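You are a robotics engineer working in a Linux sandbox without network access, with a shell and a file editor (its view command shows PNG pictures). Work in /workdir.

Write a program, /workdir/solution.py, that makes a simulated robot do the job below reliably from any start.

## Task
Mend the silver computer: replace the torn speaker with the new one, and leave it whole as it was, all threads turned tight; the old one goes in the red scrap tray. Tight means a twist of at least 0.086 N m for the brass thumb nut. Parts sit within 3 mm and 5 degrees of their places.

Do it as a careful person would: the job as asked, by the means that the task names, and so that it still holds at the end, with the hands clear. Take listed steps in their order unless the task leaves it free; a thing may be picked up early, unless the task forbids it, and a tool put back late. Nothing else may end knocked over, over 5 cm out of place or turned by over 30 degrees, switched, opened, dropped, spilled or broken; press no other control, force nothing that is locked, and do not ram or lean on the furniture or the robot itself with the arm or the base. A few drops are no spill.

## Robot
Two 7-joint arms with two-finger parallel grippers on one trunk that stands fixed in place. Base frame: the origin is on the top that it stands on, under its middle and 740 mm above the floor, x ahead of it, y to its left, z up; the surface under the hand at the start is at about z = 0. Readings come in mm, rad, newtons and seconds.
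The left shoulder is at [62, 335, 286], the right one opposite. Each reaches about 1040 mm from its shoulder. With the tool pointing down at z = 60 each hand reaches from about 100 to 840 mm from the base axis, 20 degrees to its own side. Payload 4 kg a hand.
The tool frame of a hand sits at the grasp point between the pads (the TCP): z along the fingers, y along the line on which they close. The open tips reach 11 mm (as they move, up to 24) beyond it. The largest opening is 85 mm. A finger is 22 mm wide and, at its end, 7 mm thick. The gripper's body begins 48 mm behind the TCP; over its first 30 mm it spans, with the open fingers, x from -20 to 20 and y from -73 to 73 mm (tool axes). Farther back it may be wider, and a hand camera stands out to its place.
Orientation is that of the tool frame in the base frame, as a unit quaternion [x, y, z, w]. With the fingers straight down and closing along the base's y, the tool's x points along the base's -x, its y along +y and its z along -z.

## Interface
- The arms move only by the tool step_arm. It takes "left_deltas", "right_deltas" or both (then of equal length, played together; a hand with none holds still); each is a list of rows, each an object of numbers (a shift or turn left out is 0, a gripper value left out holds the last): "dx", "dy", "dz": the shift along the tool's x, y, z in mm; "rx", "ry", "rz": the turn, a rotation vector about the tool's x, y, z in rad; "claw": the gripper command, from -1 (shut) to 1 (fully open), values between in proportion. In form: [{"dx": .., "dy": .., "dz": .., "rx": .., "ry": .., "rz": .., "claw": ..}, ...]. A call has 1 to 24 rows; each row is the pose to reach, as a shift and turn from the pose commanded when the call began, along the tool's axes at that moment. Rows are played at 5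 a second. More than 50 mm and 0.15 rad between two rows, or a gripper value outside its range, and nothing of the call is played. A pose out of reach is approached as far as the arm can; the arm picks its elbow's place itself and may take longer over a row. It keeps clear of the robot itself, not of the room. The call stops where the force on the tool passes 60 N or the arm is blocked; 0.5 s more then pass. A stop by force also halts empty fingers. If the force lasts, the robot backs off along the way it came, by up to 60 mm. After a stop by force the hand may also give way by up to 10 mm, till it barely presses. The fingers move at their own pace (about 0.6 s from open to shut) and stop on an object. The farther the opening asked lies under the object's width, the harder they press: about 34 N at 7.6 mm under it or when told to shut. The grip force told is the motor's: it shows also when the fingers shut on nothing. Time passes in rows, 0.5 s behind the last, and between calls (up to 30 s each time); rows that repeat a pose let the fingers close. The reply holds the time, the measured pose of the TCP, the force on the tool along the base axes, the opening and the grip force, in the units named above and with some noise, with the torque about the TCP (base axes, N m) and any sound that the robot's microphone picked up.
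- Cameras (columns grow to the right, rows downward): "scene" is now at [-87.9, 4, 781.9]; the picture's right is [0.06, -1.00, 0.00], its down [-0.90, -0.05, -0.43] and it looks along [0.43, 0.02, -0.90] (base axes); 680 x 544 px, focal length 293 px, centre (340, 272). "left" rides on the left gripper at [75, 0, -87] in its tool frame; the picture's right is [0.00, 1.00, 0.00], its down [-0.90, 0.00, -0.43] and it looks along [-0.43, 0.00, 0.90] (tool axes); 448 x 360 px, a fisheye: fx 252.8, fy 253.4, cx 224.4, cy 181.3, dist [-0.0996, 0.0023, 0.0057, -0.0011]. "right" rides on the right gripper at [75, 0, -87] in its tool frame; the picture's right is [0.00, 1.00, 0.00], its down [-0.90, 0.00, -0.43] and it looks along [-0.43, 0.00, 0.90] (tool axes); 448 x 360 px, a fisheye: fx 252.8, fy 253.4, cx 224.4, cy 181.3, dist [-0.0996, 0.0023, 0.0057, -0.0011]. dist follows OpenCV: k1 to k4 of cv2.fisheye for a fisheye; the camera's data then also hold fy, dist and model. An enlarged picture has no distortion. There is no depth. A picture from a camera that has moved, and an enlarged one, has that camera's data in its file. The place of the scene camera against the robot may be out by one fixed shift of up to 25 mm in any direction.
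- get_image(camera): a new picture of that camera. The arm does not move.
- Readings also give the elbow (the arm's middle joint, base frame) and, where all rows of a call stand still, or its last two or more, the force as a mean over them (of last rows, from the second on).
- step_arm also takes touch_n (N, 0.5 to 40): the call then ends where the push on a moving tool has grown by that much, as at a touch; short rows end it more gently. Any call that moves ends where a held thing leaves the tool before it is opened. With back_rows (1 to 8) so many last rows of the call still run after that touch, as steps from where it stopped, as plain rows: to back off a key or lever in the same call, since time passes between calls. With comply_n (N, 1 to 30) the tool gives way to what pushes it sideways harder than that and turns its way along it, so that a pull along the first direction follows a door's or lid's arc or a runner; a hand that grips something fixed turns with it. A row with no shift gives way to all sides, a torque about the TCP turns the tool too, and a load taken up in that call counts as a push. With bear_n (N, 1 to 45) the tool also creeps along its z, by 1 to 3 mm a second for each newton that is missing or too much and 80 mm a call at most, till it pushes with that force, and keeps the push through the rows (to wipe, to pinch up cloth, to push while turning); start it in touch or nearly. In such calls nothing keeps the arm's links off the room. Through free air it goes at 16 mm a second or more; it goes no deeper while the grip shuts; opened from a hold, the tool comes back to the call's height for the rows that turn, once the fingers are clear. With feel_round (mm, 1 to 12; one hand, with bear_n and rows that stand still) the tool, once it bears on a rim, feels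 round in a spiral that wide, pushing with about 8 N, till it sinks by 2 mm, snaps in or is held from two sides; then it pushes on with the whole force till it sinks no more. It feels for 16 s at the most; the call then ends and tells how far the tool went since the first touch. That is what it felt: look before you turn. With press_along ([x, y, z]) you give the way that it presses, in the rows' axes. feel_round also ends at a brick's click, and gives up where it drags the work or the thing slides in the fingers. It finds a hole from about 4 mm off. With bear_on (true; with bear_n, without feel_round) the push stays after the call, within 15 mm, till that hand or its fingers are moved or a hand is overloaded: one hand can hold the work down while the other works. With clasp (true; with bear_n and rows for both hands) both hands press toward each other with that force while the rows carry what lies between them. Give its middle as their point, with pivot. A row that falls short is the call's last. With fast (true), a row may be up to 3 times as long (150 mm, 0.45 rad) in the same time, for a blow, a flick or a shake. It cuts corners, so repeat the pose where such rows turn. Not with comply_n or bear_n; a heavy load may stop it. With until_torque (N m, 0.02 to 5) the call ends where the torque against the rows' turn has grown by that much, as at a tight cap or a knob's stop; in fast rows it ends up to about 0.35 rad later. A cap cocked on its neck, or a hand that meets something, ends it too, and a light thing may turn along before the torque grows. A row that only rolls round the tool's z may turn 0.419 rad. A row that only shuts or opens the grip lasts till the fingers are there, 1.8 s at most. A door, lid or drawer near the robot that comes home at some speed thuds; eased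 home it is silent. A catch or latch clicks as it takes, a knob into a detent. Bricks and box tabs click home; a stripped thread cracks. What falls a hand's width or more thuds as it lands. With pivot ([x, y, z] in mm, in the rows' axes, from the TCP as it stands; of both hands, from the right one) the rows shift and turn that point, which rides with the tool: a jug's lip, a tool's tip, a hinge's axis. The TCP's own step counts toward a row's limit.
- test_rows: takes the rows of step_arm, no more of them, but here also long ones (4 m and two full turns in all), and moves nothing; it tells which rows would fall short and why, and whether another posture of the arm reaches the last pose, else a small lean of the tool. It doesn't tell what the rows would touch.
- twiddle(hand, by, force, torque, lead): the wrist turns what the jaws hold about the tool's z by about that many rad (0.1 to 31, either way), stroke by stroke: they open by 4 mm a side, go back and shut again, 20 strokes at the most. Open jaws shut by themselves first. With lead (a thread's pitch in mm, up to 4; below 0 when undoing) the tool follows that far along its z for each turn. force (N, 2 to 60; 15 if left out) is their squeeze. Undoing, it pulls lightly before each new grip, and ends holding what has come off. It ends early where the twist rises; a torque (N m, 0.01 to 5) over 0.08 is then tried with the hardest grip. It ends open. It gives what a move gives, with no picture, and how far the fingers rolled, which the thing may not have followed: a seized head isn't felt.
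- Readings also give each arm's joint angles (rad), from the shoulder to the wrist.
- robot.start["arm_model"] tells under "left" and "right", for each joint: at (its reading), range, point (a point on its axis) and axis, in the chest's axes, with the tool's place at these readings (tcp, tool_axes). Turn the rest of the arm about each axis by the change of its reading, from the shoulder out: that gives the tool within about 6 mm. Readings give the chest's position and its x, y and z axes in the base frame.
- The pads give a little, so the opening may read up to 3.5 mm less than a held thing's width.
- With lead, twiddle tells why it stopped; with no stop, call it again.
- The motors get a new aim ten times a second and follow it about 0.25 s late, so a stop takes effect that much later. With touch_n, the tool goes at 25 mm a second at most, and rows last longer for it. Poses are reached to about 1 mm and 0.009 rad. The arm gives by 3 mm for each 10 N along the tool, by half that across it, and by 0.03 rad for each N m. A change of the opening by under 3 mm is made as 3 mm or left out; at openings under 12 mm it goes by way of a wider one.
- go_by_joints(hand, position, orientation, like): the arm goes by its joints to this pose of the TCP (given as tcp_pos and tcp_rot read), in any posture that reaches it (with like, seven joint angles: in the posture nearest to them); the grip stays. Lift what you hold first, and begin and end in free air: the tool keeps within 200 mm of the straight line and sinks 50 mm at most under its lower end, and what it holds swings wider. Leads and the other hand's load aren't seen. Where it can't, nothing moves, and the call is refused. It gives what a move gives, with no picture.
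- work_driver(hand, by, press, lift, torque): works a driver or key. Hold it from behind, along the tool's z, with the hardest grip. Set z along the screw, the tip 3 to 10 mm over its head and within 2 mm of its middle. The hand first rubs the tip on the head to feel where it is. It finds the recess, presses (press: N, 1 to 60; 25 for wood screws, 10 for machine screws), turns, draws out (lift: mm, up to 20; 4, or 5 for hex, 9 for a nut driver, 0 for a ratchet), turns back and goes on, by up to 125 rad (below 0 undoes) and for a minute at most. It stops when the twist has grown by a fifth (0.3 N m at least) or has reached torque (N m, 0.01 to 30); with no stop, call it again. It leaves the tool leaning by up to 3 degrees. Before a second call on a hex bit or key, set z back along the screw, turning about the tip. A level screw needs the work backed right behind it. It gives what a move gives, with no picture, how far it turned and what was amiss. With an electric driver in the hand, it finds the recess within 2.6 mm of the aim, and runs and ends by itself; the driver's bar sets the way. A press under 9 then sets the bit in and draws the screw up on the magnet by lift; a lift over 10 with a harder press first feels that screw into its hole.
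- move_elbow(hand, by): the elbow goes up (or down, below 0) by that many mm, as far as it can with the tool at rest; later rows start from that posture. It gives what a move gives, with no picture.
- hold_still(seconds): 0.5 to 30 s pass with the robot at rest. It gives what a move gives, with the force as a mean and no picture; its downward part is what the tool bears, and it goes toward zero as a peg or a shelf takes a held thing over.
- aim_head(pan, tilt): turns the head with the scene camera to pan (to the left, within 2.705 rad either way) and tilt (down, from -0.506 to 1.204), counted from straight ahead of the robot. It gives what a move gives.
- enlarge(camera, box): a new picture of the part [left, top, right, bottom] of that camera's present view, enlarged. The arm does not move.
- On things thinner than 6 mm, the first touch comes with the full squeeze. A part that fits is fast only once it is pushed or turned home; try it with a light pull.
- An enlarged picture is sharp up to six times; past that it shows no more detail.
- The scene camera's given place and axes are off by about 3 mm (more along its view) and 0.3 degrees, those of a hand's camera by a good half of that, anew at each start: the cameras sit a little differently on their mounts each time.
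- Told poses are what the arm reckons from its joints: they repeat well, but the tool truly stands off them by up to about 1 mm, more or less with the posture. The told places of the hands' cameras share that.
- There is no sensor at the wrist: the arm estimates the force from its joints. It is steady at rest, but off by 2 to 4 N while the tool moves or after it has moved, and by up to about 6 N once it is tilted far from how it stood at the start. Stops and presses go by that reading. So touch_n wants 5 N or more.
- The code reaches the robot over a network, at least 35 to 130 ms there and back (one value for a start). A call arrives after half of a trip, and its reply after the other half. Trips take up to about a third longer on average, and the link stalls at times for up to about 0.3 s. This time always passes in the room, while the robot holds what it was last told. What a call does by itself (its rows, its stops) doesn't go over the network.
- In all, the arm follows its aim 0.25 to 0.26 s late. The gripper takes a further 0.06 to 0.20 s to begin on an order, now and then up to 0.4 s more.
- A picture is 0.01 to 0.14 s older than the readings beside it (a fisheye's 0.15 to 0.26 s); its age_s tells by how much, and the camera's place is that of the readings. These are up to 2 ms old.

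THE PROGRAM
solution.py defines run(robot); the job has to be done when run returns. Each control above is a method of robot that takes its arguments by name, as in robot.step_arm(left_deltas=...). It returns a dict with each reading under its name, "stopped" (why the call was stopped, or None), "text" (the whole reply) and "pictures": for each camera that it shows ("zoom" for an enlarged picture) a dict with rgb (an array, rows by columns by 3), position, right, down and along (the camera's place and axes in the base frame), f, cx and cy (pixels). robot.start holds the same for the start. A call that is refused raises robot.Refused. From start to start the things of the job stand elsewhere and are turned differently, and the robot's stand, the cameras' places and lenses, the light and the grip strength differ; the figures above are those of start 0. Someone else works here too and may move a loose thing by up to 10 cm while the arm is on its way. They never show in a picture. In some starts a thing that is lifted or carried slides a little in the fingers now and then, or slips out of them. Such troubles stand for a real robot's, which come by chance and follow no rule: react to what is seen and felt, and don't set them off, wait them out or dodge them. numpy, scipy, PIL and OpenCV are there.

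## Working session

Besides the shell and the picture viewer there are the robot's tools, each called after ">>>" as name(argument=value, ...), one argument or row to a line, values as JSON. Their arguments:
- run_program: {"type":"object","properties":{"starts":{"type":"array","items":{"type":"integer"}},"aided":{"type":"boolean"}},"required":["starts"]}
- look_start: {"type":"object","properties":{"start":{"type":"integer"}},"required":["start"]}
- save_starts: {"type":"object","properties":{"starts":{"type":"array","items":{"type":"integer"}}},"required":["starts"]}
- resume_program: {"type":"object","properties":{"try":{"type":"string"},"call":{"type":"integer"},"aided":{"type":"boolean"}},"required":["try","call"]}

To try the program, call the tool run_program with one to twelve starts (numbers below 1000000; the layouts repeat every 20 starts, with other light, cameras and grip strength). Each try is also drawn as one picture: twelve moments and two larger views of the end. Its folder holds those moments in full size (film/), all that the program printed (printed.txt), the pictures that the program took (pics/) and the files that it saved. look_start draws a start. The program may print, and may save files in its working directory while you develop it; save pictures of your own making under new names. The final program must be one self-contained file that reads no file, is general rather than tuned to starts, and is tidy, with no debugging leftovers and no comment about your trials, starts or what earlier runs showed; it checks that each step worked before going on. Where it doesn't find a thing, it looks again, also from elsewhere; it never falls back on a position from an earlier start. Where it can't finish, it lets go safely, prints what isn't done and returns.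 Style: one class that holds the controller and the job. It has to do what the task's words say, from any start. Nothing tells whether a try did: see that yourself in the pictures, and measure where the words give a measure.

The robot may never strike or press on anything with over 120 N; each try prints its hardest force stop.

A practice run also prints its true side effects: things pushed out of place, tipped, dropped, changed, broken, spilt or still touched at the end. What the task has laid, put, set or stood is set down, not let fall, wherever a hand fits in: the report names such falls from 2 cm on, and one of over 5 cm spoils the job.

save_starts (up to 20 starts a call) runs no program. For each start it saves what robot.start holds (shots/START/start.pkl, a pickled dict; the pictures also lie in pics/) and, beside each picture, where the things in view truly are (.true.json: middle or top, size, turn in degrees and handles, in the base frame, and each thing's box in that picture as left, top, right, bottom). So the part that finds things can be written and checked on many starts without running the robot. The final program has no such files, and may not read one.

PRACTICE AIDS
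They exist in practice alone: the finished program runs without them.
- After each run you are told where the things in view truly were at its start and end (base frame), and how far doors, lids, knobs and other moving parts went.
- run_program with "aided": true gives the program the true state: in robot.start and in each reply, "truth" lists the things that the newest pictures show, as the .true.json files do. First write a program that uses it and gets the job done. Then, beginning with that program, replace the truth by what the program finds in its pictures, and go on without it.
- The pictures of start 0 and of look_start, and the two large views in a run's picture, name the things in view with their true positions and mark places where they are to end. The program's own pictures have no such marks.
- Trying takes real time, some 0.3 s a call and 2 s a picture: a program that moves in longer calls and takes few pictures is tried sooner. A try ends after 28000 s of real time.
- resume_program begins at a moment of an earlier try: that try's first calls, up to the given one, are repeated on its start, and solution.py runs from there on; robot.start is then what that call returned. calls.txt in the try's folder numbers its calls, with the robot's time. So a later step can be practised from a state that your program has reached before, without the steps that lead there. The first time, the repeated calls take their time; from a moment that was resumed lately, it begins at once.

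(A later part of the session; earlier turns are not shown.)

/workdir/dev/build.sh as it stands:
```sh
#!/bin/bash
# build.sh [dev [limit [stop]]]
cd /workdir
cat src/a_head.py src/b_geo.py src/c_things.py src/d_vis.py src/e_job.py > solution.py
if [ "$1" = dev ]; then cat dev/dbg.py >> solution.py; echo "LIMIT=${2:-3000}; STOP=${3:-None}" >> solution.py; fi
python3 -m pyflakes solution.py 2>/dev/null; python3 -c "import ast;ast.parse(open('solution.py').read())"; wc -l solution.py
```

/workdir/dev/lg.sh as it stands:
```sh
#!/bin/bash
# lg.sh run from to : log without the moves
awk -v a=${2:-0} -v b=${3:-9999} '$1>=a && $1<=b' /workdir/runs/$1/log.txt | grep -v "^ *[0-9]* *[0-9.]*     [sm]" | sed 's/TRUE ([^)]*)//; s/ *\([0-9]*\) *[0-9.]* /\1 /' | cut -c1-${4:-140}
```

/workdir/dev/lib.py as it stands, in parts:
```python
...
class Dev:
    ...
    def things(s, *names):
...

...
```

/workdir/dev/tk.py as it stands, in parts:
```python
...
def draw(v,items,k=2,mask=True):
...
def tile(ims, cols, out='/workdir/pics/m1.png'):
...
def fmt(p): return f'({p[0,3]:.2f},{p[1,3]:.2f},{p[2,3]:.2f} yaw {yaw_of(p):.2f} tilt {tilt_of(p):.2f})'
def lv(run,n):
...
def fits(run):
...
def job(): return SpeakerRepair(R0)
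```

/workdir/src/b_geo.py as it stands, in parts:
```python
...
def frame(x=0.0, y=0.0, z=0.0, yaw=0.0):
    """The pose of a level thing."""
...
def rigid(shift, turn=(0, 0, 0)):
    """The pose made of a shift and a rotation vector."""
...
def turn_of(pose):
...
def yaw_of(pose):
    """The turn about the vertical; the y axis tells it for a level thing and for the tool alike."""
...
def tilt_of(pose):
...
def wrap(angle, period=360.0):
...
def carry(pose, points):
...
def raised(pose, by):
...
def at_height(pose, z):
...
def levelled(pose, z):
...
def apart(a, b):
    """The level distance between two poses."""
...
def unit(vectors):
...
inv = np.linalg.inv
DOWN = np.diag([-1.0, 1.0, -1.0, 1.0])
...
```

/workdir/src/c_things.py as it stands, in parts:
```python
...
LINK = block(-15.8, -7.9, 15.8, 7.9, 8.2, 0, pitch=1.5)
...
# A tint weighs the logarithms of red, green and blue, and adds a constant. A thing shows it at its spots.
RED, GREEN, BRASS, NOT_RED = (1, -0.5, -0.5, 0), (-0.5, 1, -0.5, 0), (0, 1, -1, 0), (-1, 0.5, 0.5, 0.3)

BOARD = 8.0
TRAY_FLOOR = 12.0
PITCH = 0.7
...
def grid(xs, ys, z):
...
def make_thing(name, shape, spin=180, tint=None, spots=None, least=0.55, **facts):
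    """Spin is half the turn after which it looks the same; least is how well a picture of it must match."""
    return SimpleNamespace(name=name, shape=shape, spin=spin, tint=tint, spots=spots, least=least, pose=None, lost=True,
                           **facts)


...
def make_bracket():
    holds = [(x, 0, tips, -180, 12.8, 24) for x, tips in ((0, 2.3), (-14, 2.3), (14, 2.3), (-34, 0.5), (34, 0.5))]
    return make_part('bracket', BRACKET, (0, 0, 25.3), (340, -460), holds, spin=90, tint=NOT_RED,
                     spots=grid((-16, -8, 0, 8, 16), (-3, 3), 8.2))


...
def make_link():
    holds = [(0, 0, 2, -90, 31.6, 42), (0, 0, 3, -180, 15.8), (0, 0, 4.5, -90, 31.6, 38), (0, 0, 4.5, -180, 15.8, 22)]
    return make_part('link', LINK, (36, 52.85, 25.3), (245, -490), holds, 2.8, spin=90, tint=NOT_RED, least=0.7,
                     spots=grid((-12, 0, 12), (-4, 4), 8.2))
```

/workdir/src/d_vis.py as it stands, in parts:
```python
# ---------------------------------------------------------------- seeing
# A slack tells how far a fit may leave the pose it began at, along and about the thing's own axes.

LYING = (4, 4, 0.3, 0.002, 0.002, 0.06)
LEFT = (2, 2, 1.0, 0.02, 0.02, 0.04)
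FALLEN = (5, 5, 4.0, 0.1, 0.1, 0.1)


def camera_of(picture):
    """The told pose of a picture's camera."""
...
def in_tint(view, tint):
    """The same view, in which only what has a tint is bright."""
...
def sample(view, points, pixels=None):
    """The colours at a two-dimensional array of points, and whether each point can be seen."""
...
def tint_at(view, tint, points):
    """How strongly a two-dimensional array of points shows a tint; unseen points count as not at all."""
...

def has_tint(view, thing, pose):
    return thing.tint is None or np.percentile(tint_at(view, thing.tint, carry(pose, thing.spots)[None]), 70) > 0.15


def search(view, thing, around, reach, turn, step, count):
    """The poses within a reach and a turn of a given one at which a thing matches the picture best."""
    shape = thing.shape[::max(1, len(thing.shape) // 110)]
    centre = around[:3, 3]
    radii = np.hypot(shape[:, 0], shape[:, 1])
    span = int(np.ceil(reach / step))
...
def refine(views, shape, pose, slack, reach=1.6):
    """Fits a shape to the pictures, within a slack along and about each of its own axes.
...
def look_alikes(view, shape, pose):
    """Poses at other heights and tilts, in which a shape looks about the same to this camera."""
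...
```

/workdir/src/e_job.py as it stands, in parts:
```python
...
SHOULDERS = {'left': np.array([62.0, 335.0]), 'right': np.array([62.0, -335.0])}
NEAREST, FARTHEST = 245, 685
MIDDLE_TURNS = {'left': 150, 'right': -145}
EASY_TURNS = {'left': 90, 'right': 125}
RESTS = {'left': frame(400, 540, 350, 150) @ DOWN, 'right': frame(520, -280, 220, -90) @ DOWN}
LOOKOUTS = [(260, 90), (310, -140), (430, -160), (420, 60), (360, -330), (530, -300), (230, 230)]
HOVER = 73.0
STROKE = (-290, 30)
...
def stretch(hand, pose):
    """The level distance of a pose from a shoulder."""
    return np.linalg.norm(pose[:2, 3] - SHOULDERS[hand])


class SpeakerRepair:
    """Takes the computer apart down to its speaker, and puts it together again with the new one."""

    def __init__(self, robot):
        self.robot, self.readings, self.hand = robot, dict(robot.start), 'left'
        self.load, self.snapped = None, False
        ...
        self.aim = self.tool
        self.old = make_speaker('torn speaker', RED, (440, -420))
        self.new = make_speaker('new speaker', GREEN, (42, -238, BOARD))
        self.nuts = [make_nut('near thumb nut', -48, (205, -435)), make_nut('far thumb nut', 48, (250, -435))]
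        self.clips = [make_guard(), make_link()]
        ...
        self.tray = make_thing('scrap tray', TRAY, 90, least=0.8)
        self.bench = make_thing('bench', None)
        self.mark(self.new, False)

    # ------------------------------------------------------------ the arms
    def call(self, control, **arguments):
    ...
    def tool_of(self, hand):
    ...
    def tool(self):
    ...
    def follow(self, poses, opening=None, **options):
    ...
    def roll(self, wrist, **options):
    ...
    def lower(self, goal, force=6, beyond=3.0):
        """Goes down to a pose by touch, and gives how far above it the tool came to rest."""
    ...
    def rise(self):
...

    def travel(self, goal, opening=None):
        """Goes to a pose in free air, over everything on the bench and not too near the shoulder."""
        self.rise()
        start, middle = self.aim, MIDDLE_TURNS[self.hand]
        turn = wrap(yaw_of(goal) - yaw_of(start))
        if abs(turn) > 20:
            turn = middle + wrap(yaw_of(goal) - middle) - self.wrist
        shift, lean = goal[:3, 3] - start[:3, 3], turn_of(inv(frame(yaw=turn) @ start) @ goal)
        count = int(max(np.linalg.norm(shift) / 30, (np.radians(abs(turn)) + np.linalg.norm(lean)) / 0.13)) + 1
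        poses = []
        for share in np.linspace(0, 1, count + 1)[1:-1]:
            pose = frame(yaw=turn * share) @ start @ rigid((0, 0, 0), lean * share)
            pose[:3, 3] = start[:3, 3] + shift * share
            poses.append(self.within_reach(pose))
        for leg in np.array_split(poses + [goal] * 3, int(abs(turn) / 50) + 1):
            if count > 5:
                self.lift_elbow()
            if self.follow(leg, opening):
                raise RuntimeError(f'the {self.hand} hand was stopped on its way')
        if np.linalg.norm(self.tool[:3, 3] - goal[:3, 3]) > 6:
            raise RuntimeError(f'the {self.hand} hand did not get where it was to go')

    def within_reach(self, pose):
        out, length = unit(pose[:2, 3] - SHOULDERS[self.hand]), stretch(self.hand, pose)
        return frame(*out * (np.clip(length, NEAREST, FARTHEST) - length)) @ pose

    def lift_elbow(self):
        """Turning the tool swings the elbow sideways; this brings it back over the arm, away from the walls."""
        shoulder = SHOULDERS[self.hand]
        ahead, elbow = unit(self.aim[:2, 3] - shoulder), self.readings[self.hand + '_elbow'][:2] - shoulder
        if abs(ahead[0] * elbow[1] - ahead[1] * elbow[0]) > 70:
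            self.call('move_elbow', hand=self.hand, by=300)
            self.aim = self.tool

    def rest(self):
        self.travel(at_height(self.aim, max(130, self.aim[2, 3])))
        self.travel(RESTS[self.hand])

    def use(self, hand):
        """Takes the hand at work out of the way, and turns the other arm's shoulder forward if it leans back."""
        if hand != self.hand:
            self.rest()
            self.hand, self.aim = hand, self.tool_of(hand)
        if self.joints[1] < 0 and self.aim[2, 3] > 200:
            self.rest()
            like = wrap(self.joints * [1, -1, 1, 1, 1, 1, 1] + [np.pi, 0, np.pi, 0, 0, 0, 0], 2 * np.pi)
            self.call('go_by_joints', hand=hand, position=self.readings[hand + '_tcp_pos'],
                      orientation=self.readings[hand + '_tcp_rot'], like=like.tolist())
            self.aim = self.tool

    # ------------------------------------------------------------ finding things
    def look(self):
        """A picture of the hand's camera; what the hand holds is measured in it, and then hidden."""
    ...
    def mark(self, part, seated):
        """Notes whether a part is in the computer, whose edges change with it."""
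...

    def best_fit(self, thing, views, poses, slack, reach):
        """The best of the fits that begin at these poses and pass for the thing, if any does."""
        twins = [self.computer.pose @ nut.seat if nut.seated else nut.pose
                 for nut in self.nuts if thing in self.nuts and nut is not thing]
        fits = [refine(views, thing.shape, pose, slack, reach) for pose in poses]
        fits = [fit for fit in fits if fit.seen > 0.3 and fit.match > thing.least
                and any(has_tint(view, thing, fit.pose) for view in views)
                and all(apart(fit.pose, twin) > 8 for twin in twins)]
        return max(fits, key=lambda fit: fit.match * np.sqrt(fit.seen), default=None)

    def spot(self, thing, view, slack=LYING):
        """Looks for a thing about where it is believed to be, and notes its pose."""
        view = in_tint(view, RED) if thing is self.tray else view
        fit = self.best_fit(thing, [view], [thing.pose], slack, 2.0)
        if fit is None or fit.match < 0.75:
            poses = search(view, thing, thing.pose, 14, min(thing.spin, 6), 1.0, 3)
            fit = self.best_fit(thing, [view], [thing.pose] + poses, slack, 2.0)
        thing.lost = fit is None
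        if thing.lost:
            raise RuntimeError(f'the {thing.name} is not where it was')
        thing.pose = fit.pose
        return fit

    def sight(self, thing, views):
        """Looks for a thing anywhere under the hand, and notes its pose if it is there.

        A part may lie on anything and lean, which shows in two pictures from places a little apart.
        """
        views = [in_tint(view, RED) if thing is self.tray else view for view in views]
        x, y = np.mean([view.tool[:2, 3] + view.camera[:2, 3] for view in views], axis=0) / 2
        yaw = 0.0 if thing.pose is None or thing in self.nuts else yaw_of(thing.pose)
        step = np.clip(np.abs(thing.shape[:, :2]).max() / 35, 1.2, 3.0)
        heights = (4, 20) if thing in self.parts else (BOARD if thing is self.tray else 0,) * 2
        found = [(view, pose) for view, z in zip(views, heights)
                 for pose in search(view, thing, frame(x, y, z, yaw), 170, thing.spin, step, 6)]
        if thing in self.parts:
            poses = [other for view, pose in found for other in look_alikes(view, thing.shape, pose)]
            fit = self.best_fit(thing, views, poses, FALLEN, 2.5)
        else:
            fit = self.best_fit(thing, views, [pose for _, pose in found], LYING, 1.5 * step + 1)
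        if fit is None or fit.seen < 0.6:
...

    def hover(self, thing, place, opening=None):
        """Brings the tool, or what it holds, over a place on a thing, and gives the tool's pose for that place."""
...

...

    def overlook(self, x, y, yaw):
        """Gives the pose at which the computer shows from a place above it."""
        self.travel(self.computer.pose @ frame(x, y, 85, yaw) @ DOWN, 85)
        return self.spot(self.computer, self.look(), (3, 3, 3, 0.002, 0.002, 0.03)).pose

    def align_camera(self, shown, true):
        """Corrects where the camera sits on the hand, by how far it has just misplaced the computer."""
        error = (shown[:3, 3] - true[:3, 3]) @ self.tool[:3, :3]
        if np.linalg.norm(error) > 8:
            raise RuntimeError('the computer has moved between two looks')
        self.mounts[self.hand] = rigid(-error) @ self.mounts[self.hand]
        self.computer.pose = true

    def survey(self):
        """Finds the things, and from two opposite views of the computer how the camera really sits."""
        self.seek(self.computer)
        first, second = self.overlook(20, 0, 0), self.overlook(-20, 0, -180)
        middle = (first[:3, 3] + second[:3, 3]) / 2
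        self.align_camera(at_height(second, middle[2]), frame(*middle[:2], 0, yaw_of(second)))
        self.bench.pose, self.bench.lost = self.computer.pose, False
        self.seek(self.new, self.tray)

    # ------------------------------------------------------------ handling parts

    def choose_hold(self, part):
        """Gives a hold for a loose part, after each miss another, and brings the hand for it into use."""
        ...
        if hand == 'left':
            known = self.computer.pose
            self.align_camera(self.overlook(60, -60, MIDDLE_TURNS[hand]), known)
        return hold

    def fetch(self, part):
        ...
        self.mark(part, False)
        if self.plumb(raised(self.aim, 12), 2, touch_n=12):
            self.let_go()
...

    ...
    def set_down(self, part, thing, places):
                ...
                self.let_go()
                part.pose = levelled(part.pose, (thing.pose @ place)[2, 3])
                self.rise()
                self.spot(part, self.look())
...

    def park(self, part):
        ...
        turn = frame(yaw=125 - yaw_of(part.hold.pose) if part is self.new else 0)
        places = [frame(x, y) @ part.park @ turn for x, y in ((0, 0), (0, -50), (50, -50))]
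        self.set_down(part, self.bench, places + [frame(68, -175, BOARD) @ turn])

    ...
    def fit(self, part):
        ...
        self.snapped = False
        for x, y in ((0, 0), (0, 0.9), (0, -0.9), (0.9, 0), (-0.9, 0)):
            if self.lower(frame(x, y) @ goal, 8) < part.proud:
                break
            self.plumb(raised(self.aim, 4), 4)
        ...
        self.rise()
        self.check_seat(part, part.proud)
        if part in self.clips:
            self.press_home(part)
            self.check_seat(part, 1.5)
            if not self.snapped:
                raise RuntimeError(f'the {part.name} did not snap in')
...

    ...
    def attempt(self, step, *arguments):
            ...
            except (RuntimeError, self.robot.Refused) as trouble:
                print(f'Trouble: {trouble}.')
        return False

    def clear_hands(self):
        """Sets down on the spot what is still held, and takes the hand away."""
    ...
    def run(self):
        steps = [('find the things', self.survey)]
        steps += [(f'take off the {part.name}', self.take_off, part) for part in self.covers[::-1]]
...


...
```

```bash
cd /workdir; cat > dev/t8.py <<'E'
exec(open('/workdir/dev/tk.py').read())
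J=job(); T={t.name:t for t in J.parts}
for name in ('link','bracket'):
  for run in sorted(glob.glob('/workdir/runs/0[12][19]_*')):
    run=run.split('/')[-1]
    try: F=fits(run)
    except Exception: continue
    out=[]
    for f in F:
        if f['name']==name and f['fit'] and f['kind']!='load':
            v=lv(run,f['n']); c,s=sample(v,carry(f['fit']['pose'],T[name].spots)[None]); 
            out.append(f"{f['kind'][1]}{f['fit']['match']:.2f}:"+'/'.join(str(int(x)) for x in np.percentile(c[0],70,axis=0))+f"|{np.percentile(v.pixels.mean(2),90):.0f}")
    print(name,run,' '.join(out[:6]))
E
python3 dev/t8.py | cut -c1-200; dev/lg.sh 021_start1 425 9999 150 | head -20;  dev/lg.sh 021_start5 440 9999 150 | grep -n "sight\|spot" | head
```

```text
link 019_start0 p1.00:179/178/176|119 p1.00:166/166/163|108 p0.98:123/122/118|136
link 019_start1 p0.98:171/164/148|102
link 019_start18 p1.00:226/222/209|138 p0.90:224/220/208|136 p1.00:167/165/155|158
link 019_start4 p1.00:217/218/217|151
link 019_start5 p1.00:192/189/178|123
link 019_start6 p1.00:165/164/155|106
link 019_start8 p1.00:214/212/201|136 p0.98:231/229/217|144 p1.00:163/161/151|166 p0.98:166/164/154|166
link 019_start9 p1.00:161/157/145|97 p1.00:172/167/154|104 p1.00:117/114/103|114
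link 021_start1 p1.00:171/164/148|98 p0.95:165/158/143|95 p0.83:118/112/100|124 p0.86:115/110/97|120 p0.91:127/122/108|133 i0.95:40/40/37|150
link 021_start18 p1.00:233/229/216|139 p1.00:221/218/205|135 p0.83:182/180/169|170 p1.00:185/183/171|176
link 021_start4 p1.00:197/198/197|131 p1.00:222/223/222|149 p1.00:207/207/206|138
link 021_start5 p1.00:163/162/152|101 p1.00:189/185/175|114 p0.91:133/130/120|146 p0.86:137/134/124|147 p0.95:128/125/115|138 p1.00:169/167/156|102
link 021_start6 p1.00:166/165/155|100
link 021_start8 p1.00:212/210/197|127 p1.00:208/206/195|126 p1.00:154/153/142|156 p1.00:164/162/151|164
bracket 019_start0 p0.81:188/191/198|100 p0.89:205/209/216|116 p0.78:201/204/209|108 p0.94:205/208/214|113 p0.88:253/251/252|153
bracket 019_start1 p0.93:211/206/197|99
bracket 019_start18 p0.93:253/254/253|140 p0.94:253/254/253|138 p0.93:254/254/254|141 p0.92:233/234/232|125 p0.94:253/254/253|144 p0.92:247/248/246|136
bracket 019_start4 i0.59:143/147/152|162 p0.80:218/222/229|138 i0.74:144/148/154|155 p0.84:213/217/226|144 p0.88:231/235/241|141
bracket 019_start5 p0.90:189/190/189|107
bracket 019_start6 i0.76:124/55/53|174 i0.58:63/29/27|145 p0.64:72/29/25|161 i0.76:115/117/114|150 i0.66:71/25/21|162 p0.61:78/32/27|176
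bracket 019_start8 p0.93:222/226/225|135 p0.93:236/239/240|140 p0.91:244/247/246|145 p0.93:228/230/230|135 p0.87:222/225/224|133 p0.93:235/239/238|140
bracket 019_start9 p0.88:205/205/199|106 p0.90:200/199/194|103 p0.91:210/210/209|130
bracket 021_start1 p0.91:201/197/188|94 p0.85:202/198/188|96 p0.90:254/254/250|150
bracket 021_start18 p0.92:241/242/240|133 p0.93:236/237/235|127 p0.88:254/254/254|193
bracket 021_start4 p0.92:217/221/226|130 p0.92:231/235/240|139 p0.88:240/243/244|185
bracket 021_start5 p0.92:195/196/194|109 p0.92:184/185/184|103 p0.83:254/254/254|158
bracket 021_start6 p0.84:212/216/213|108 p0.86:206/209/206|106 p0.82:249/251/250|155
bracket 021_start8 p0.92:226/230/229|133 p0.87:222/225/224|131 p0.89:212/215/214|137 p0.93:220/224/223|144 p0.92:254/254/254|195
425   lower gap 1.7 off [-0.2  0.4]
429 v59 spot link (237.5,184.4,26.9 y0.4 t0.2) seen 1.00 match 0.86  tilt 0 ERR -0.5 1.3 0.9 0.4
429 v59 spot computer (201.6,130.7,0.2 y-0.1 t0.2) seen 0.46 match 0.72  tilt 0 ERR -0.4 0.7 0.2 -0.1
429 !!!!! RuntimeError('the link does not sit in its seat')
429   hold right (0.0,0.0,25.5 y-90.0 t0.0) 31.6 misses 0
431 v60 spot link (237.4,184.5,26.9 y0.7 t0.2) seen 1.00 match 0.91  tilt 0 ERR -0.6 1.5 0.9 0.7
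433   lower gap 0.6 off [-0.3  0.5]
436 !!!!! RuntimeError('the link does not come away')
441 v62 sight link (329.1,348.4,31.4 y83.2 t13.0) seen 1.00 match 0.95  tilt 0 ERR 91.0 166.3 5.4 83.2
441       cpu 4.5
441   hold right (0.0,0.0,27.5 y-180.0 t0.0) 15.8 misses 0
442 !!!!! Refused('row 9 steps farther than a row can; nothing moved')
442   hold right (0.0,0.0,27.5 y-180.0 t0.0) 15.8 misses 0
443 !!!!! Refused('row 9 steps farther than a row can; nothing moved')
443   hold right (0.0,0.0,27.5 y-180.0 t0.0) 15.8 misses 0
444 !!!!! Refused('row 9 steps farther than a row can; nothing moved')
444   hold right (0.0,0.0,27.5 y-180.0 t0.0) 15.8 misses 0
445 !!!!! Refused('row 9 steps farther than a row can; nothing moved')
445   hold right (0.0,0.0,27.5 y-180.0 t0.0) 15.8 misses 0
446 !!!!! Refused('row 9 steps farther than a row can; nothing moved')
3:445 v63 sight link (418.6,250.3,18.4 y90.0 t13.9) seen 1.00 match 0.83  tilt 0 ERR 130.7 117.3 -7.6 -90.0
6:447 v64 spot link (419.6,249.9,18.8 y90.2 t13.9) seen 1.00 match 0.71  tilt 0 ERR 131.7 116.9 -7.2 -89.8
9:454 v66 sight link (286.1,132.5,27.7 y3.9 t28.8) seen 1.00 match 0.91  tilt 0 ERR -1.1 -2.4 1.7 3.9
12:456 v67 spot link NOT FOUND  tilt 0 ERR -1.1 -2.4 1.7 3.9
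14:460 v69 sight link (270.2,38.8,25.4 y0.1 t20.3) seen 1.00 match 0.92  tilt 0 ERR -16.8 -95.6 -0.6 0.1
17:462 v70 spot link (269.8,39.0,25.7 y-0.0 t20.3) seen 1.00 match 0.79  tilt 0 ERR -17.1 -95.4 -0.3 -0.0
20:469 v72 sight link (286.7,133.3,27.1 y-1.0 t11.1) seen 1.00 match 0.99  tilt 0 ERR 0.1 -0.4 1.1 -1.0
23:471 v73 spot link (287.3,133.9,27.1 y-1.5 t11.1) seen 1.00 match 0.97  tilt 0 ERR 0.7 0.2 1.1 -1.5
26:481 v75 sight link (383.0,300.1,22.7 y87.6 t7.8) seen 1.00 match 0.95  tilt 0 ERR 94.8 167.6 -3.3 87.6
```

```bash
cd /workdir; cp -r src old/src_021; python3 - <<'E'
import re
def sub(path, pairs):
    s=open(path).read()
    for a,b in pairs:
        assert s.count(a)==1,(path,a,s.count(a))
        s=s.replace(a,b)
    open(path,'w').write(s)
sub('src/c_things.py',[
("RED, GREEN, BRASS, NOT_RED = (1, -0.5, -0.5, 0), (-0.5, 1, -0.5, 0), (0, 1, -1, 0), (-1, 0.5, 0.5, 0.3)",
 "RED, GREEN, BRASS, PALE = (1, -0.5, -0.5, 0), (-0.5, 1, -0.5, 0), (0, 1, -1, 0), (0, 0, 1, -4.25)"),
("(340, -460), holds, spin=90, tint=NOT_RED,","(300, -475), holds, spin=90, tint=PALE,"),
("(36, 52.85, 25.3), (245, -490), holds, 2.8, spin=90, tint=NOT_RED,","(36, 52.85, 25.7), (305, -432), holds, 2.6, spin=90, tint=PALE,"),
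("pose=None, lost=True,\n                           **facts)","pose=None, lost=True,\n                           slack=LYING, **facts)"),
("BOARD = 8.0\n","""# A slack tells how far a fit may leave the pose it began at, along and about the thing's own axes.
LYING = (4, 4, 0.3, 0.002, 0.002, 0.06)
SHOWN = (3, 3, 3.0, 0.002, 0.002, 0.03)
LEFT = (2, 2, 1.0, 0.02, 0.02, 0.04)
FALLEN = (5, 5, 4.0, 0.1, 0.1, 0.1)

BOARD = 8.0
"""),
])
sub('src/d_vis.py',[
("""# A slack tells how far a fit may leave the pose it began at, along and about the thing's own axes.

LYING = (4, 4, 0.3, 0.002, 0.002, 0.06)
LEFT = (2, 2, 1.0, 0.02, 0.02, 0.04)
FALLEN = (5, 5, 4.0, 0.1, 0.1, 0.1)
""",""),
])
s=open('src/e_job.py').read()
def cut(a,b): 
    i=s.index(a); return s[i:s.index(b,i)]
sub('src/e_job.py',[
("frame(520, -280, 220, -90)","frame(520, -250, 220, -90)"),
("LOOKOUTS = [(260, 90), (310, -140), (430, -160), (420, 60), (360, -330), (530, -300), (230, 230)]",
 "WORK_AREA = frame(226, 130)\nLOOKOUTS = [(30, -40), (80, -270), (200, -290), (190, -70), (130, -440), (310, -430), (0, 100)]"),
("RED, (440, -420))","RED, (185, -271, TRAY_FLOOR))"),
("(205, -435)","(205, -432)"),("(250, -435)","(250, -432)"),
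("        self.bench = make_thing('bench', None)\n","        self.bench = make_thing('bench', None)\n        self.bench.pose, self.bench.lost = WORK_AREA, False\n"),
(cut("    def travel(","    def rest("),'''    def travel(self, goal, opening=None):
        """Goes to a pose in free air, over everything on the bench and not too near the shoulder."""
        self.rise()
        if self.hand == 'right' and self.aim[1, 3] > self.bench.pose[1, 3] - 140 > goal[1, 3]:
            self.tuck_elbow()
        start, middle = self.aim, MIDDLE_TURNS[self.hand]
        turn = wrap(yaw_of(goal) - yaw_of(start))
        if abs(turn) > 20:
            turn = middle + wrap(yaw_of(goal) - middle) - self.wrist
        shift, lean = goal[:3, 3] - start[:3, 3], turn_of(inv(frame(yaw=turn) @ start) @ goal)
        count = int(max(np.linalg.norm(shift) / 30, (np.radians(abs(turn)) + np.linalg.norm(lean)) / 0.13)) + 1
        nearest = min(NEAREST, stretch(self.hand, start), stretch(self.hand, goal))
        poses = []
        for share in np.linspace(0, 1, count + 1)[1:]:
            pose = frame(yaw=turn * share) @ start @ rigid((0, 0, 0), lean * share)
            pose[:3, 3] = start[:3, 3] + shift * share
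            poses.append(kept_between(self.hand, pose, nearest, np.inf))
        if self.follow(poses + [goal] * 2, opening):
            raise RuntimeError(f'the {self.hand} hand was stopped on its way')
        if np.linalg.norm(self.tool[:3, 3] - goal[:3, 3]) > 6:
            raise RuntimeError(f'the {self.hand} hand did not get where it was to go')

    def lift_elbow(self):
        self.call('move_elbow', hand=self.hand, by=300)
        self.aim = self.tool

    def tuck_elbow(self):
        """Brings the right elbow inward, away from the wall at that side.

        The elbow swings outward as the tool turns to the left. Lifted there, it swings in on the way back.
        """
        shoulder, wrist = SHOULDERS['right'], self.wrist
        ahead, elbow = unit(self.aim[:2, 3] - shoulder), self.readings['right_elbow'][:2] - shoulder
        outward = ahead[1] * elbow[0] - ahead[0] * elbow[1]
        if outward - 1.5 * (wrist + 90) > -70:
            self.roll(STROKE[1])
            self.lift_elbow()
            self.roll(min(wrist, -90))

'''),
("""    return np.linalg.norm(pose[:2, 3] - SHOULDERS[hand])
""",'''    return np.linalg.norm(pose[:2, 3] - SHOULDERS[hand])


def kept_between(hand, pose, nearest, farthest):
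    """A pose, moved straight toward or away from a shoulder to within these distances of it."""
    length = stretch(hand, pose)
    return frame(*(pose[:2, 3] - SHOULDERS[hand]) * (np.clip(length, nearest, farthest) / length - 1)) @ pose
'''),
("""            self.rest()
            self.hand, self.aim = hand, self.tool_of(hand)
""","""            self.rest()
            self.lift_elbow()
            self.hand, self.aim = hand, self.tool_of(hand)
"""),
("""                      orientation=self.readings[hand + '_tcp_rot'], like=like.tolist())
            self.aim = self.tool
""","""                      orientation=self.readings[hand + '_tcp_rot'], like=like.tolist())
            self.lift_elbow()
"""),
(cut("    def best_fit(","    def hover("),'''    def best_fit(self, thing, views, poses, slack, reach):
        """The best of the fits that begin at these poses and pass for the thing, if any does."""
        def merit(fit):
            way = 0 if thing.pose is None else apart(fit.pose, thing.pose)
            return fit.match * np.sqrt(fit.seen) - 0.001 * way - 0.004 * tilt_of(fit.pose)

        twins = [self.computer.pose @ nut.seat if nut.seated else nut.pose
                 for nut in self.nuts if thing in self.nuts and nut is not thing]
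        fits = [refine(views, thing.shape, pose, slack, reach) for pose in poses]
        fits = [fit for fit in fits if fit.seen > 0.3 and fit.match > thing.least
                and any(has_tint(view, thing, fit.pose) for view in views)
                and all(apart(fit.pose, twin) > 8 for twin in twins)]
        return max(fits, key=merit, default=None)

    def spot(self, thing, view, slack=None):
        """Looks for a thing about where it is believed to be, and notes its pose."""
        view, slack = in_tint(view, RED) if thing is self.tray else view, slack or thing.slack
        fit = self.best_fit(thing, [view], [thing.pose], slack, 2.0)
        if fit is None or fit.match < 0.75:
            poses = [pose for lift in ((0,) if slack is LYING else (0, -2.5, 2.5))
                     for pose in search(view, thing, raised(thing.pose, lift), 14, min(thing.spin, 6), 1.5, 5)]
            fit = self.best_fit(thing, [view], [thing.pose] + poses, slack, 2.5)
        thing.lost = fit is None
        if thing.lost:
            raise RuntimeError(f'the {thing.name} is not where it was')
        thing.pose = fit.pose
        return fit

    def floors_under(self, pose):
        """The heights at which a part may lie flat at a place."""
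        if self.tray.pose is not None and np.all(np.abs((inv(self.tray.pose) @ pose)[:2, 3]) < [54, 114]):
            return [TRAY_FLOOR]
        return [0, BOARD]

    def sight(self, thing, views):
        """Looks for a thing anywhere under the hand, and notes its pose if it is there.

        A part may lie on anything and lean, which shows in two pictures from places a little apart.
        """
        views = [in_tint(view, RED) if thing is self.tray else view for view in views]
        x, y = np.mean([view.tool[:2, 3] + view.camera[:2, 3] for view in views], axis=0) / 2
        yaw = 0.0 if thing.pose is None or thing in self.nuts else yaw_of(thing.pose)
        step = np.clip(np.abs(thing.shape[:, :2]).max() / 35, 1.2, 3.0)
        heights = (4, 20) if thing in self.parts else (BOARD if thing is self.tray else 0,) * 2
        found = [(view, pose) for view, z in zip(views, heights)
                 for pose in search(view, thing, frame(x, y, z, yaw), 170, thing.spin, step, 6)]
        if thing in self.parts:
            poses = [other for view, pose in found for other in look_alikes(view, thing.shape, pose)]
            fit = self.best_fit(thing, views, poses, FALLEN, 2.5)
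        else:
            fit = self.best_fit(thing, views, [pose for _, pose in found], SHOWN, 1.5 * step + 1)
        if fit is None or fit.seen < 0.6:
            return None
        floors = self.floors_under(fit.pose) if thing in self.parts else heights[:1]
        poses = [levelled(fit.pose, z) for z in floors if abs(z - fit.pose[2, 3]) < 4]
        flat = self.best_fit(thing, views, poses, LYING, 2.5)
        if thing.pose is not None and apart(thing.pose, fit.pose) > 20:
            thing.misses = 0
        if flat and flat.match > fit.match - 0.1:
            thing.pose, thing.slack = flat.pose, LYING
        else:
            thing.pose, thing.slack = fit.pose, LEFT if thing in self.parts else LYING
        thing.lost = False
        return fit

    def seek(self, *things):
        """Looks from one place after another, the nearest first, till none of these things is lost."""
        places, last = [self.bench.pose @ frame(x, y) for x, y in LOOKOUTS], things[0].pose
        if last is not None:
            above = frame(last[0, 3], max(last[1, 3] - 20, min(place[1, 3] for place in places)))
            places = sorted(places + [above], key=lambda place: apart(place, last))
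        for place in places:
            if any(thing.lost for thing in things):
                if self.load is None:
                    self.use('right')
                views = []
                for aside in (-35, 35):
                    goal = frame(place[0, 3] + aside, place[1, 3] - aside, 170, -90) @ DOWN
                    self.travel(kept_between(self.hand, goal, NEAREST, FARTHEST), None if self.load else 85)
                    views.append(self.look())
                for thing in things:
                    if thing.lost:
                        self.sight(thing, views)
        missing = [thing.name for thing in things if thing.lost]
        if missing:
            raise RuntimeError(f'the {" and the ".join(missing)} could not be found')

'''),
(cut("    def overlook(","    # ------------------------------------------------------------ handling"),'''    def overlook(self, x, y, yaw):
        """Gives the pose at which the computer shows from a place above it."""
        self.travel(at_height(self.computer.pose @ frame(x, y, 0, yaw) @ DOWN, 85), 85)
        return self.spot(self.computer, self.look(), SHOWN).pose

    def align_camera(self, thing, true):
        """Corrects where the camera sits on the hand, by how far it has just misplaced a thing."""
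        error = (thing.pose[:3, 3] - true[:3, 3]) @ self.tool[:3, :3]
        if np.linalg.norm(error) > 9:
            raise RuntimeError(f'two looks at the {thing.name} do not agree')
        self.mounts[self.hand], thing.pose = rigid(-error) @ self.mounts[self.hand], true

    def survey(self):
        """Finds the computer, and from two opposite views of it how the camera really sits; a third checks that."""
        self.mounts[self.hand], self.computer.lost = self.told_mounts[self.hand], True
        self.seek(self.computer)
        first, second = self.overlook(20, 0, 0), self.overlook(-20, 0, -180)
        true = frame(*(first[:2, 3] + second[:2, 3]) / 2, 0, yaw_of(second))
        self.computer.pose = at_height(second, (first[2, 3] + second[2, 3]) / 2)
        self.align_camera(self.computer, true)
        if np.linalg.norm((self.overlook(0, -20, -90) - true)[:3, 3]) > 3.5:
            raise RuntimeError('the looks at the computer do not agree')
        self.computer.pose = self.bench.pose = true

'''),
("""            known = self.computer.pose
            self.align_camera(self.overlook(60, -60, MIDDLE_TURNS[hand]), known)
""","""            known = part.pose
            self.travel(at_height(known @ hold.pose, HOVER), hold.opening)
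            self.spot(part, self.look(), SHOWN)
            self.align_camera(part, known)
"""),
("2, touch_n=12):","2, touch_n=25):"),
("                part.pose = levelled(part.pose, (thing.pose @ place)[2, 3])\n","                part.pose, part.slack = levelled(part.pose, (thing.pose @ place)[2, 3]), LYING\n"),
("for x, y in ((0, 0), (0, -50), (50, -50))]","for x, y in ((0, 0), (0, -25))]"),
("""        for x, y in ((0, 0), (0, 0.9), (0, -0.9), (0.9, 0), (-0.9, 0)):
            if self.lower(frame(x, y) @ goal, 8) < part.proud:
""","""        for count, (x, y) in enumerate(((0, 0), (0, 0.9), (0, -0.9), (0.9, 0), (-0.9, 0))):
            if self.lower(frame(x, y) @ goal, 8) < part.proud + 0.6 * count:
"""),
("        self.check_seat(part, part.proud)\n","        self.check_seat(part, part.proud + 0.7)\n"),
("            self.check_seat(part, 1.5)\n","            self.check_seat(part, 2.5)\n"),
("""                print(f'Trouble: {trouble}.')
""","""                print(f'Trouble: {trouble}.')
                for part in arguments:
                    part.lost |= not part.seated and part is not self.load
"""),
("[('find the things', self.survey)]","[('find the computer', self.survey), ('find the tray and the new speaker', self.seek, self.tray, self.new)]"),
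])
E
grep -n "seated" src/c_things.py; sed -i 's/part.lost |= not part.seated and part is not self.load/part.lost |= part in self.parts and not part.seated and part is not self.load/' src/e_job.py; dev/build.sh
```

```text
78:                      proud=proud, seated=True, misses=0, hold=None, held=None, **looks)
1063 solution.py
```

```bash
cd /workdir; python3 - <<'E'
s=open('src/e_job.py').read()
a="LOOKOUTS = [(30, -40), (80, -270), (200, -290), (190, -70), (130, -440), (310, -430), (0, 100)]"
assert a in s
s=s.replace(a,"LOOKOUTS = [(80, -270), (200, -290), (30, -40), (190, -70), (130, -440), (310, -430), (0, 100)]")
a="        self.bench.pose, self.bench.lost = WORK_AREA, False\n"
s=s.replace(a,"        self.computer.pose, self.bench.pose, self.bench.lost = WORK_AREA, WORK_AREA, False\n")
open('src/e_job.py','w').write(s)
E
cat > dev/t9.py <<'E'
exec(open('/workdir/dev/tk.py').read())
# replay the recorded two-view sightings with the present code
J=job(); T={t.name:t for t in [J.computer,J.tray,*J.parts]}
for run in sys.argv[1:]:
    for f in fits(run):
        if f['kind']!='sight': continue
        th=T[f['name']]
        for q in J.parts: J.mark(q,q.name in f['seated'])
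        for n,p in f['poses'].items(): T[n].pose=p
        th.pose=f['before']; th.lost=True
        t=time.time(); r=J.sight(th,[lv(run,f['n']-1),lv(run,f['n'])])
        print(run,f['n'],f['name'],'old',f['fit'] and (fmt(f['fit']['pose']),round(f['fit']['match'],2)),'new',r and (fmt(th.pose),round(r.match,2),th.slack is LYING),round(time.time()-t,1))
E
python3 dev/t9.py 021_start5 021_start1 | sed 's/np.float64//g; s/021_start//' | cut -c1-190
```

```text
5 1 computer old ('(252.09,81.15,0.11 yaw 0.04 tilt 0.03)', (0.83)) new ('(252.10,81.15,0.11 yaw 0.04 tilt 0.03)', (0.83), True) 1.6
5 5 new speaker old None new None 1.6
5 5 scrap tray old None new None 0.7
5 7 new speaker old ('(248.70,-177.52,7.54 yaw 18.34 tilt 0.27)', (0.95)) new ('(248.78,-177.34,7.97 yaw 18.29 tilt 0.01)', (0.95), True) 2.3
5 7 scrap tray old ('(435.09,-191.02,8.21 yaw 0.08 tilt 0.01)', (0.99)) new ('(435.10,-191.03,8.20 yaw 0.09 tilt 0.01)', (0.99), True) 0.6
5 13 guard old ('(265.42,10.79,16.98 yaw -0.06 tilt 0.71)', (0.96)) new ('(265.42,10.79,16.98 yaw -0.06 tilt 0.71)', (0.96), False) 8.9
5 16 guard old ('(265.28,11.03,18.54 yaw 0.10 tilt 1.33)', (0.97)) new ('(265.14,11.02,18.41 yaw 0.02 tilt 0.14)', (0.97), False) 8.8
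5 60 link old ('(385.39,302.36,17.55 yaw 87.97 tilt 3.13)', (0.95)) new ('(286.90,131.96,24.15 yaw -0.07 tilt 2.20)', (0.91), False) 4.4
5 63 link old ('(418.63,250.28,18.43 yaw 90.03 tilt 13.89)', (0.83)) new ('(355.41,306.67,32.33 yaw -1.40 tilt 6.44)', (0.81), False) 4.1
5 66 link old ('(286.07,132.52,27.75 yaw 3.86 tilt 28.84)', (0.91)) new ('(381.24,300.90,27.11 yaw 87.95 tilt 1.94)', (0.84), False) 4.3
5 69 link old ('(270.16,38.77,25.41 yaw 0.07 tilt 20.26)', (0.92)) new ('(286.99,132.35,25.36 yaw -0.27 tilt 2.33)', (0.86), False) 4.1
5 72 link old ('(286.72,133.27,27.08 yaw -0.96 tilt 11.13)', (0.99)) new ('(270.64,38.44,29.00 yaw 0.92 tilt 7.70)', (0.9), False) 4.1
5 75 link old ('(383.02,300.06,22.66 yaw 87.61 tilt 7.80)', (0.95)) new ('(287.32,131.02,24.67 yaw 0.93 tilt 11.14)', (0.84), False) 4.2
1 1 computer old ('(199.89,129.70,0.05 yaw -0.16 tilt 0.02)', (0.8)) new ('(199.88,129.70,0.05 yaw -0.15 tilt 0.02)', (0.8), True) 1.5
1 5 new speaker old None new None 1.3
1 5 scrap tray old None new None 0.6
1 7 new speaker old ('(172.21,-146.09,5.46 yaw -110.36 tilt 1.17)', (0.82)) new ('(173.78,-145.18,7.95 yaw -110.32 tilt 0.01)', (0.82), True) 2.1
1 7 scrap tray old None new None 0.6
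1 9 scrap tray old ('(386.65,-140.19,8.23 yaw -0.31 tilt 0.05)', (0.81)) new ('(386.65,-140.19,8.24 yaw -0.31 tilt 0.05)', (0.8), True) 0.6
1 15 guard old ('(216.12,61.05,16.44 yaw -0.08 tilt 0.64)', (0.98)) new ('(216.12,61.20,16.69 yaw -0.07 tilt 0.20)', (0.98), False) 9.4
1 18 guard old ('(215.73,61.34,18.55 yaw -0.23 tilt 1.49)', (0.97)) new ('(215.73,61.34,18.55 yaw -0.23 tilt 1.49)', (0.97), False) 8.6
1 37 new speaker old ('(173.08,-146.05,6.86 yaw -110.30 tilt 0.24)', (0.83)) new ('(173.22,-145.62,7.91 yaw -110.32 tilt 0.01)', (0.83), True) 2.2
1 62 link old ('(329.15,348.37,31.40 yaw 83.22 tilt 13.03)', (0.95)) new ('(237.72,182.57,23.89 yaw 0.09 tilt 0.23)', (0.83), False) 4.4
```

```bash
cd /workdir; rm -f pics/m1.png; cat > dev/v5.py <<'E'
exec(open('/workdir/dev/tk.py').read())
ims=[]
for n,ps in ((63,[frame(355.41,306.67,32.33,-1.4),frame(286.9,132.4,25.7)]),(66,[frame(381.24,300.9,27.1,88),frame(286.9,132.4,25.7)]),(72,[frame(270.64,38.44,29,0.9),frame(286.9,132.4,25.7)]),(71,[frame(270.64,38.44,29,0.9),frame(286.9,132.4,25.7)])):
    v=lv('021_start5',n); ims.append(draw(v,[(LINK,p) for p in ps],2,False))
tile(ims,2)
E
python3 dev/v5.py
```

```text
(no output)
```

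View /workdir/pics/m1.png

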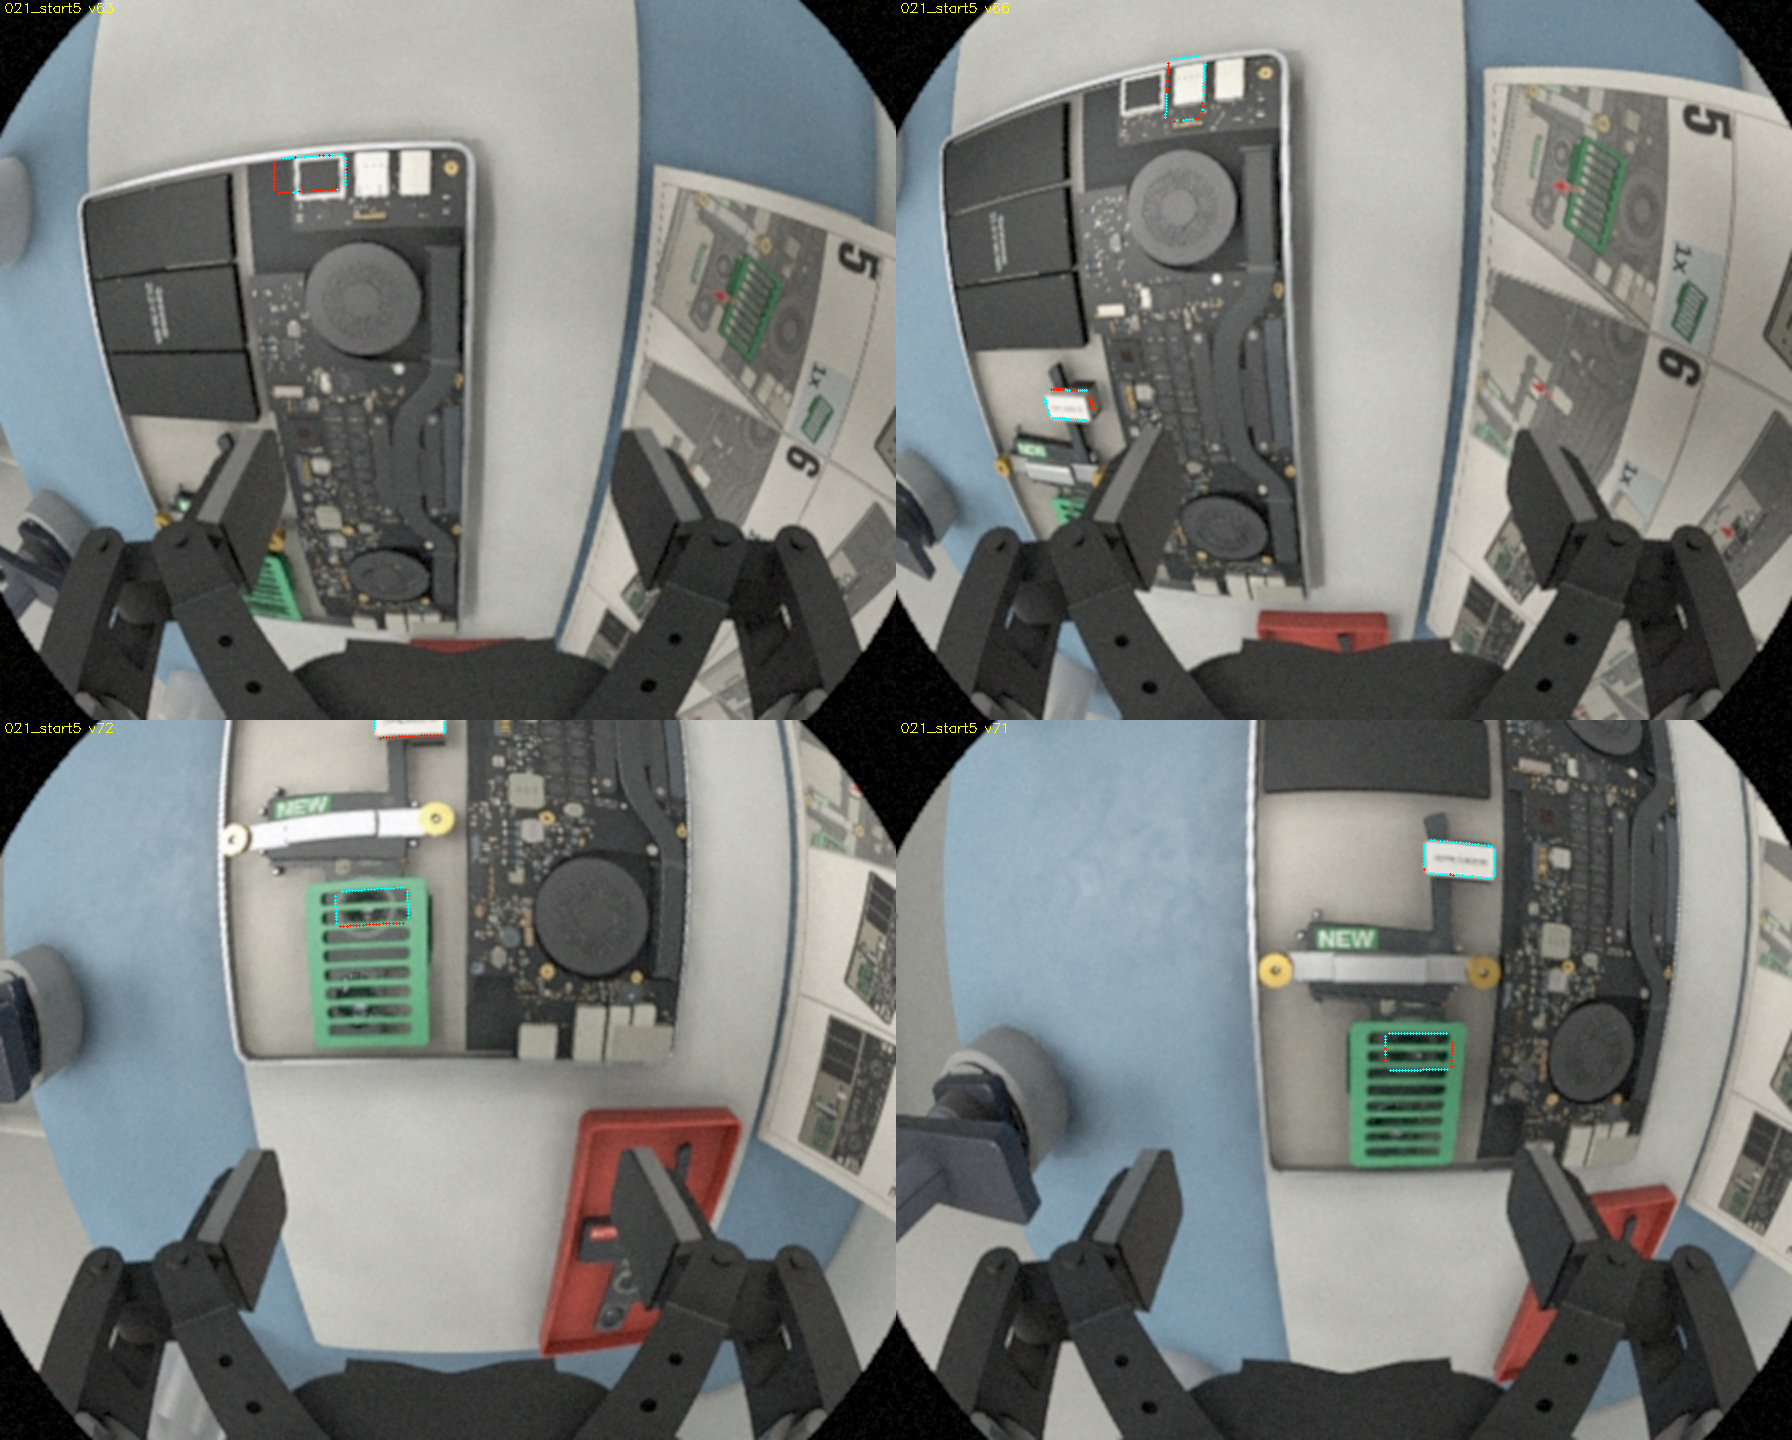

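```bash
cd /workdir; python3 - <<'E'
s=open('src/d_vis.py').read()
a=s[s.index("def has_tint("):s.index("def search(")]
s=s.replace(a,'''def has_tint(view, thing, pose):
    """Whether a thing's spots that are in sight show its tint: a pale thing nearly all, another a third."""
    if thing.tint is None:
        return True
    tints = tint_at(view, thing.tint, carry(pose, thing.spots)[None])
    return np.sum(tints > 0.15) >= max(1, (0.8 if thing.tint is PALE else 0.3) * np.count_nonzero(tints))


''')
open('src/d_vis.py','w').write(s)
s=open('src/c_things.py').read()
s=s.replace("spots=grid((-12, 0, 12), (-4, 4), 8.2))","spots=grid((-13, -6, 0, 6, 13), (-5, 5), 8.2))")
open('src/c_things.py','w').write(s)
s=open('src/e_job.py').read()
a="any(has_tint(view, thing, fit.pose) for view in views)"
assert a in s
open('src/e_job.py','w').write(s)
E
python3 dev/t9.py 021_start5 021_start6 019_start4 2>&1 | grep -v "computer\|tray\|speaker\|guard" | sed 's/np.float64//g; s/021_start//' | cut -c1-190
```

```text
5 60 link old ('(385.39,302.36,17.55 yaw 87.97 tilt 3.13)', (0.95)) new ('(286.90,131.96,24.15 yaw -0.07 tilt 2.20)', (0.91), False) 4.3
5 63 link old ('(418.63,250.28,18.43 yaw 90.03 tilt 13.89)', (0.83)) new ('(383.35,299.85,31.20 yaw 91.01 tilt 5.34)', (0.77), False) 4.8
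5 66 link old ('(286.07,132.52,27.75 yaw 3.86 tilt 28.84)', (0.91)) new ('(381.25,300.90,27.23 yaw 87.98 tilt 2.33)', (0.83), False) 4.9
5 69 link old ('(270.16,38.77,25.41 yaw 0.07 tilt 20.26)', (0.92)) new ('(286.99,132.35,25.36 yaw -0.27 tilt 2.33)', (0.86), False) 4.7
5 72 link old ('(286.72,133.27,27.08 yaw -0.96 tilt 11.13)', (0.99)) new ('(286.48,132.51,28.38 yaw -0.68 tilt 8.15)', (0.98), False) 4.1
5 75 link old ('(383.02,300.06,22.66 yaw 87.61 tilt 7.80)', (0.95)) new ('(287.32,131.02,24.67 yaw 0.93 tilt 11.14)', (0.84), False) 4.3
6 16 far thumb nut old ('(470.21,-202.61,10.83 yaw 0.06 tilt 3.93)', (0.98)) new ('(470.60,-202.09,11.79 yaw -0.11 tilt 0.00)', (0.97), True) 3.9
6 19 far thumb nut old ('(471.28,-202.58,10.10 yaw 0.03 tilt 5.32)', (0.99)) new ('(471.28,-202.58,10.10 yaw 0.03 tilt 5.32)', (0.99), False) 3.9
6 56 far thumb nut old ('(501.30,-285.26,-1.66 yaw -0.24 tilt 4.71)', (0.97)) new ('(501.84,-285.30,-0.23 yaw -0.37 tilt 0.01)', (0.97), True) 4.1
Traceback (most recent call last):
  File "/workdir/dev/t9.py", line 9, in <module>
    for n,p in f['poses'].items(): T[n].pose=p
               ~^^^^^^^^^
KeyError: 'poses'
```

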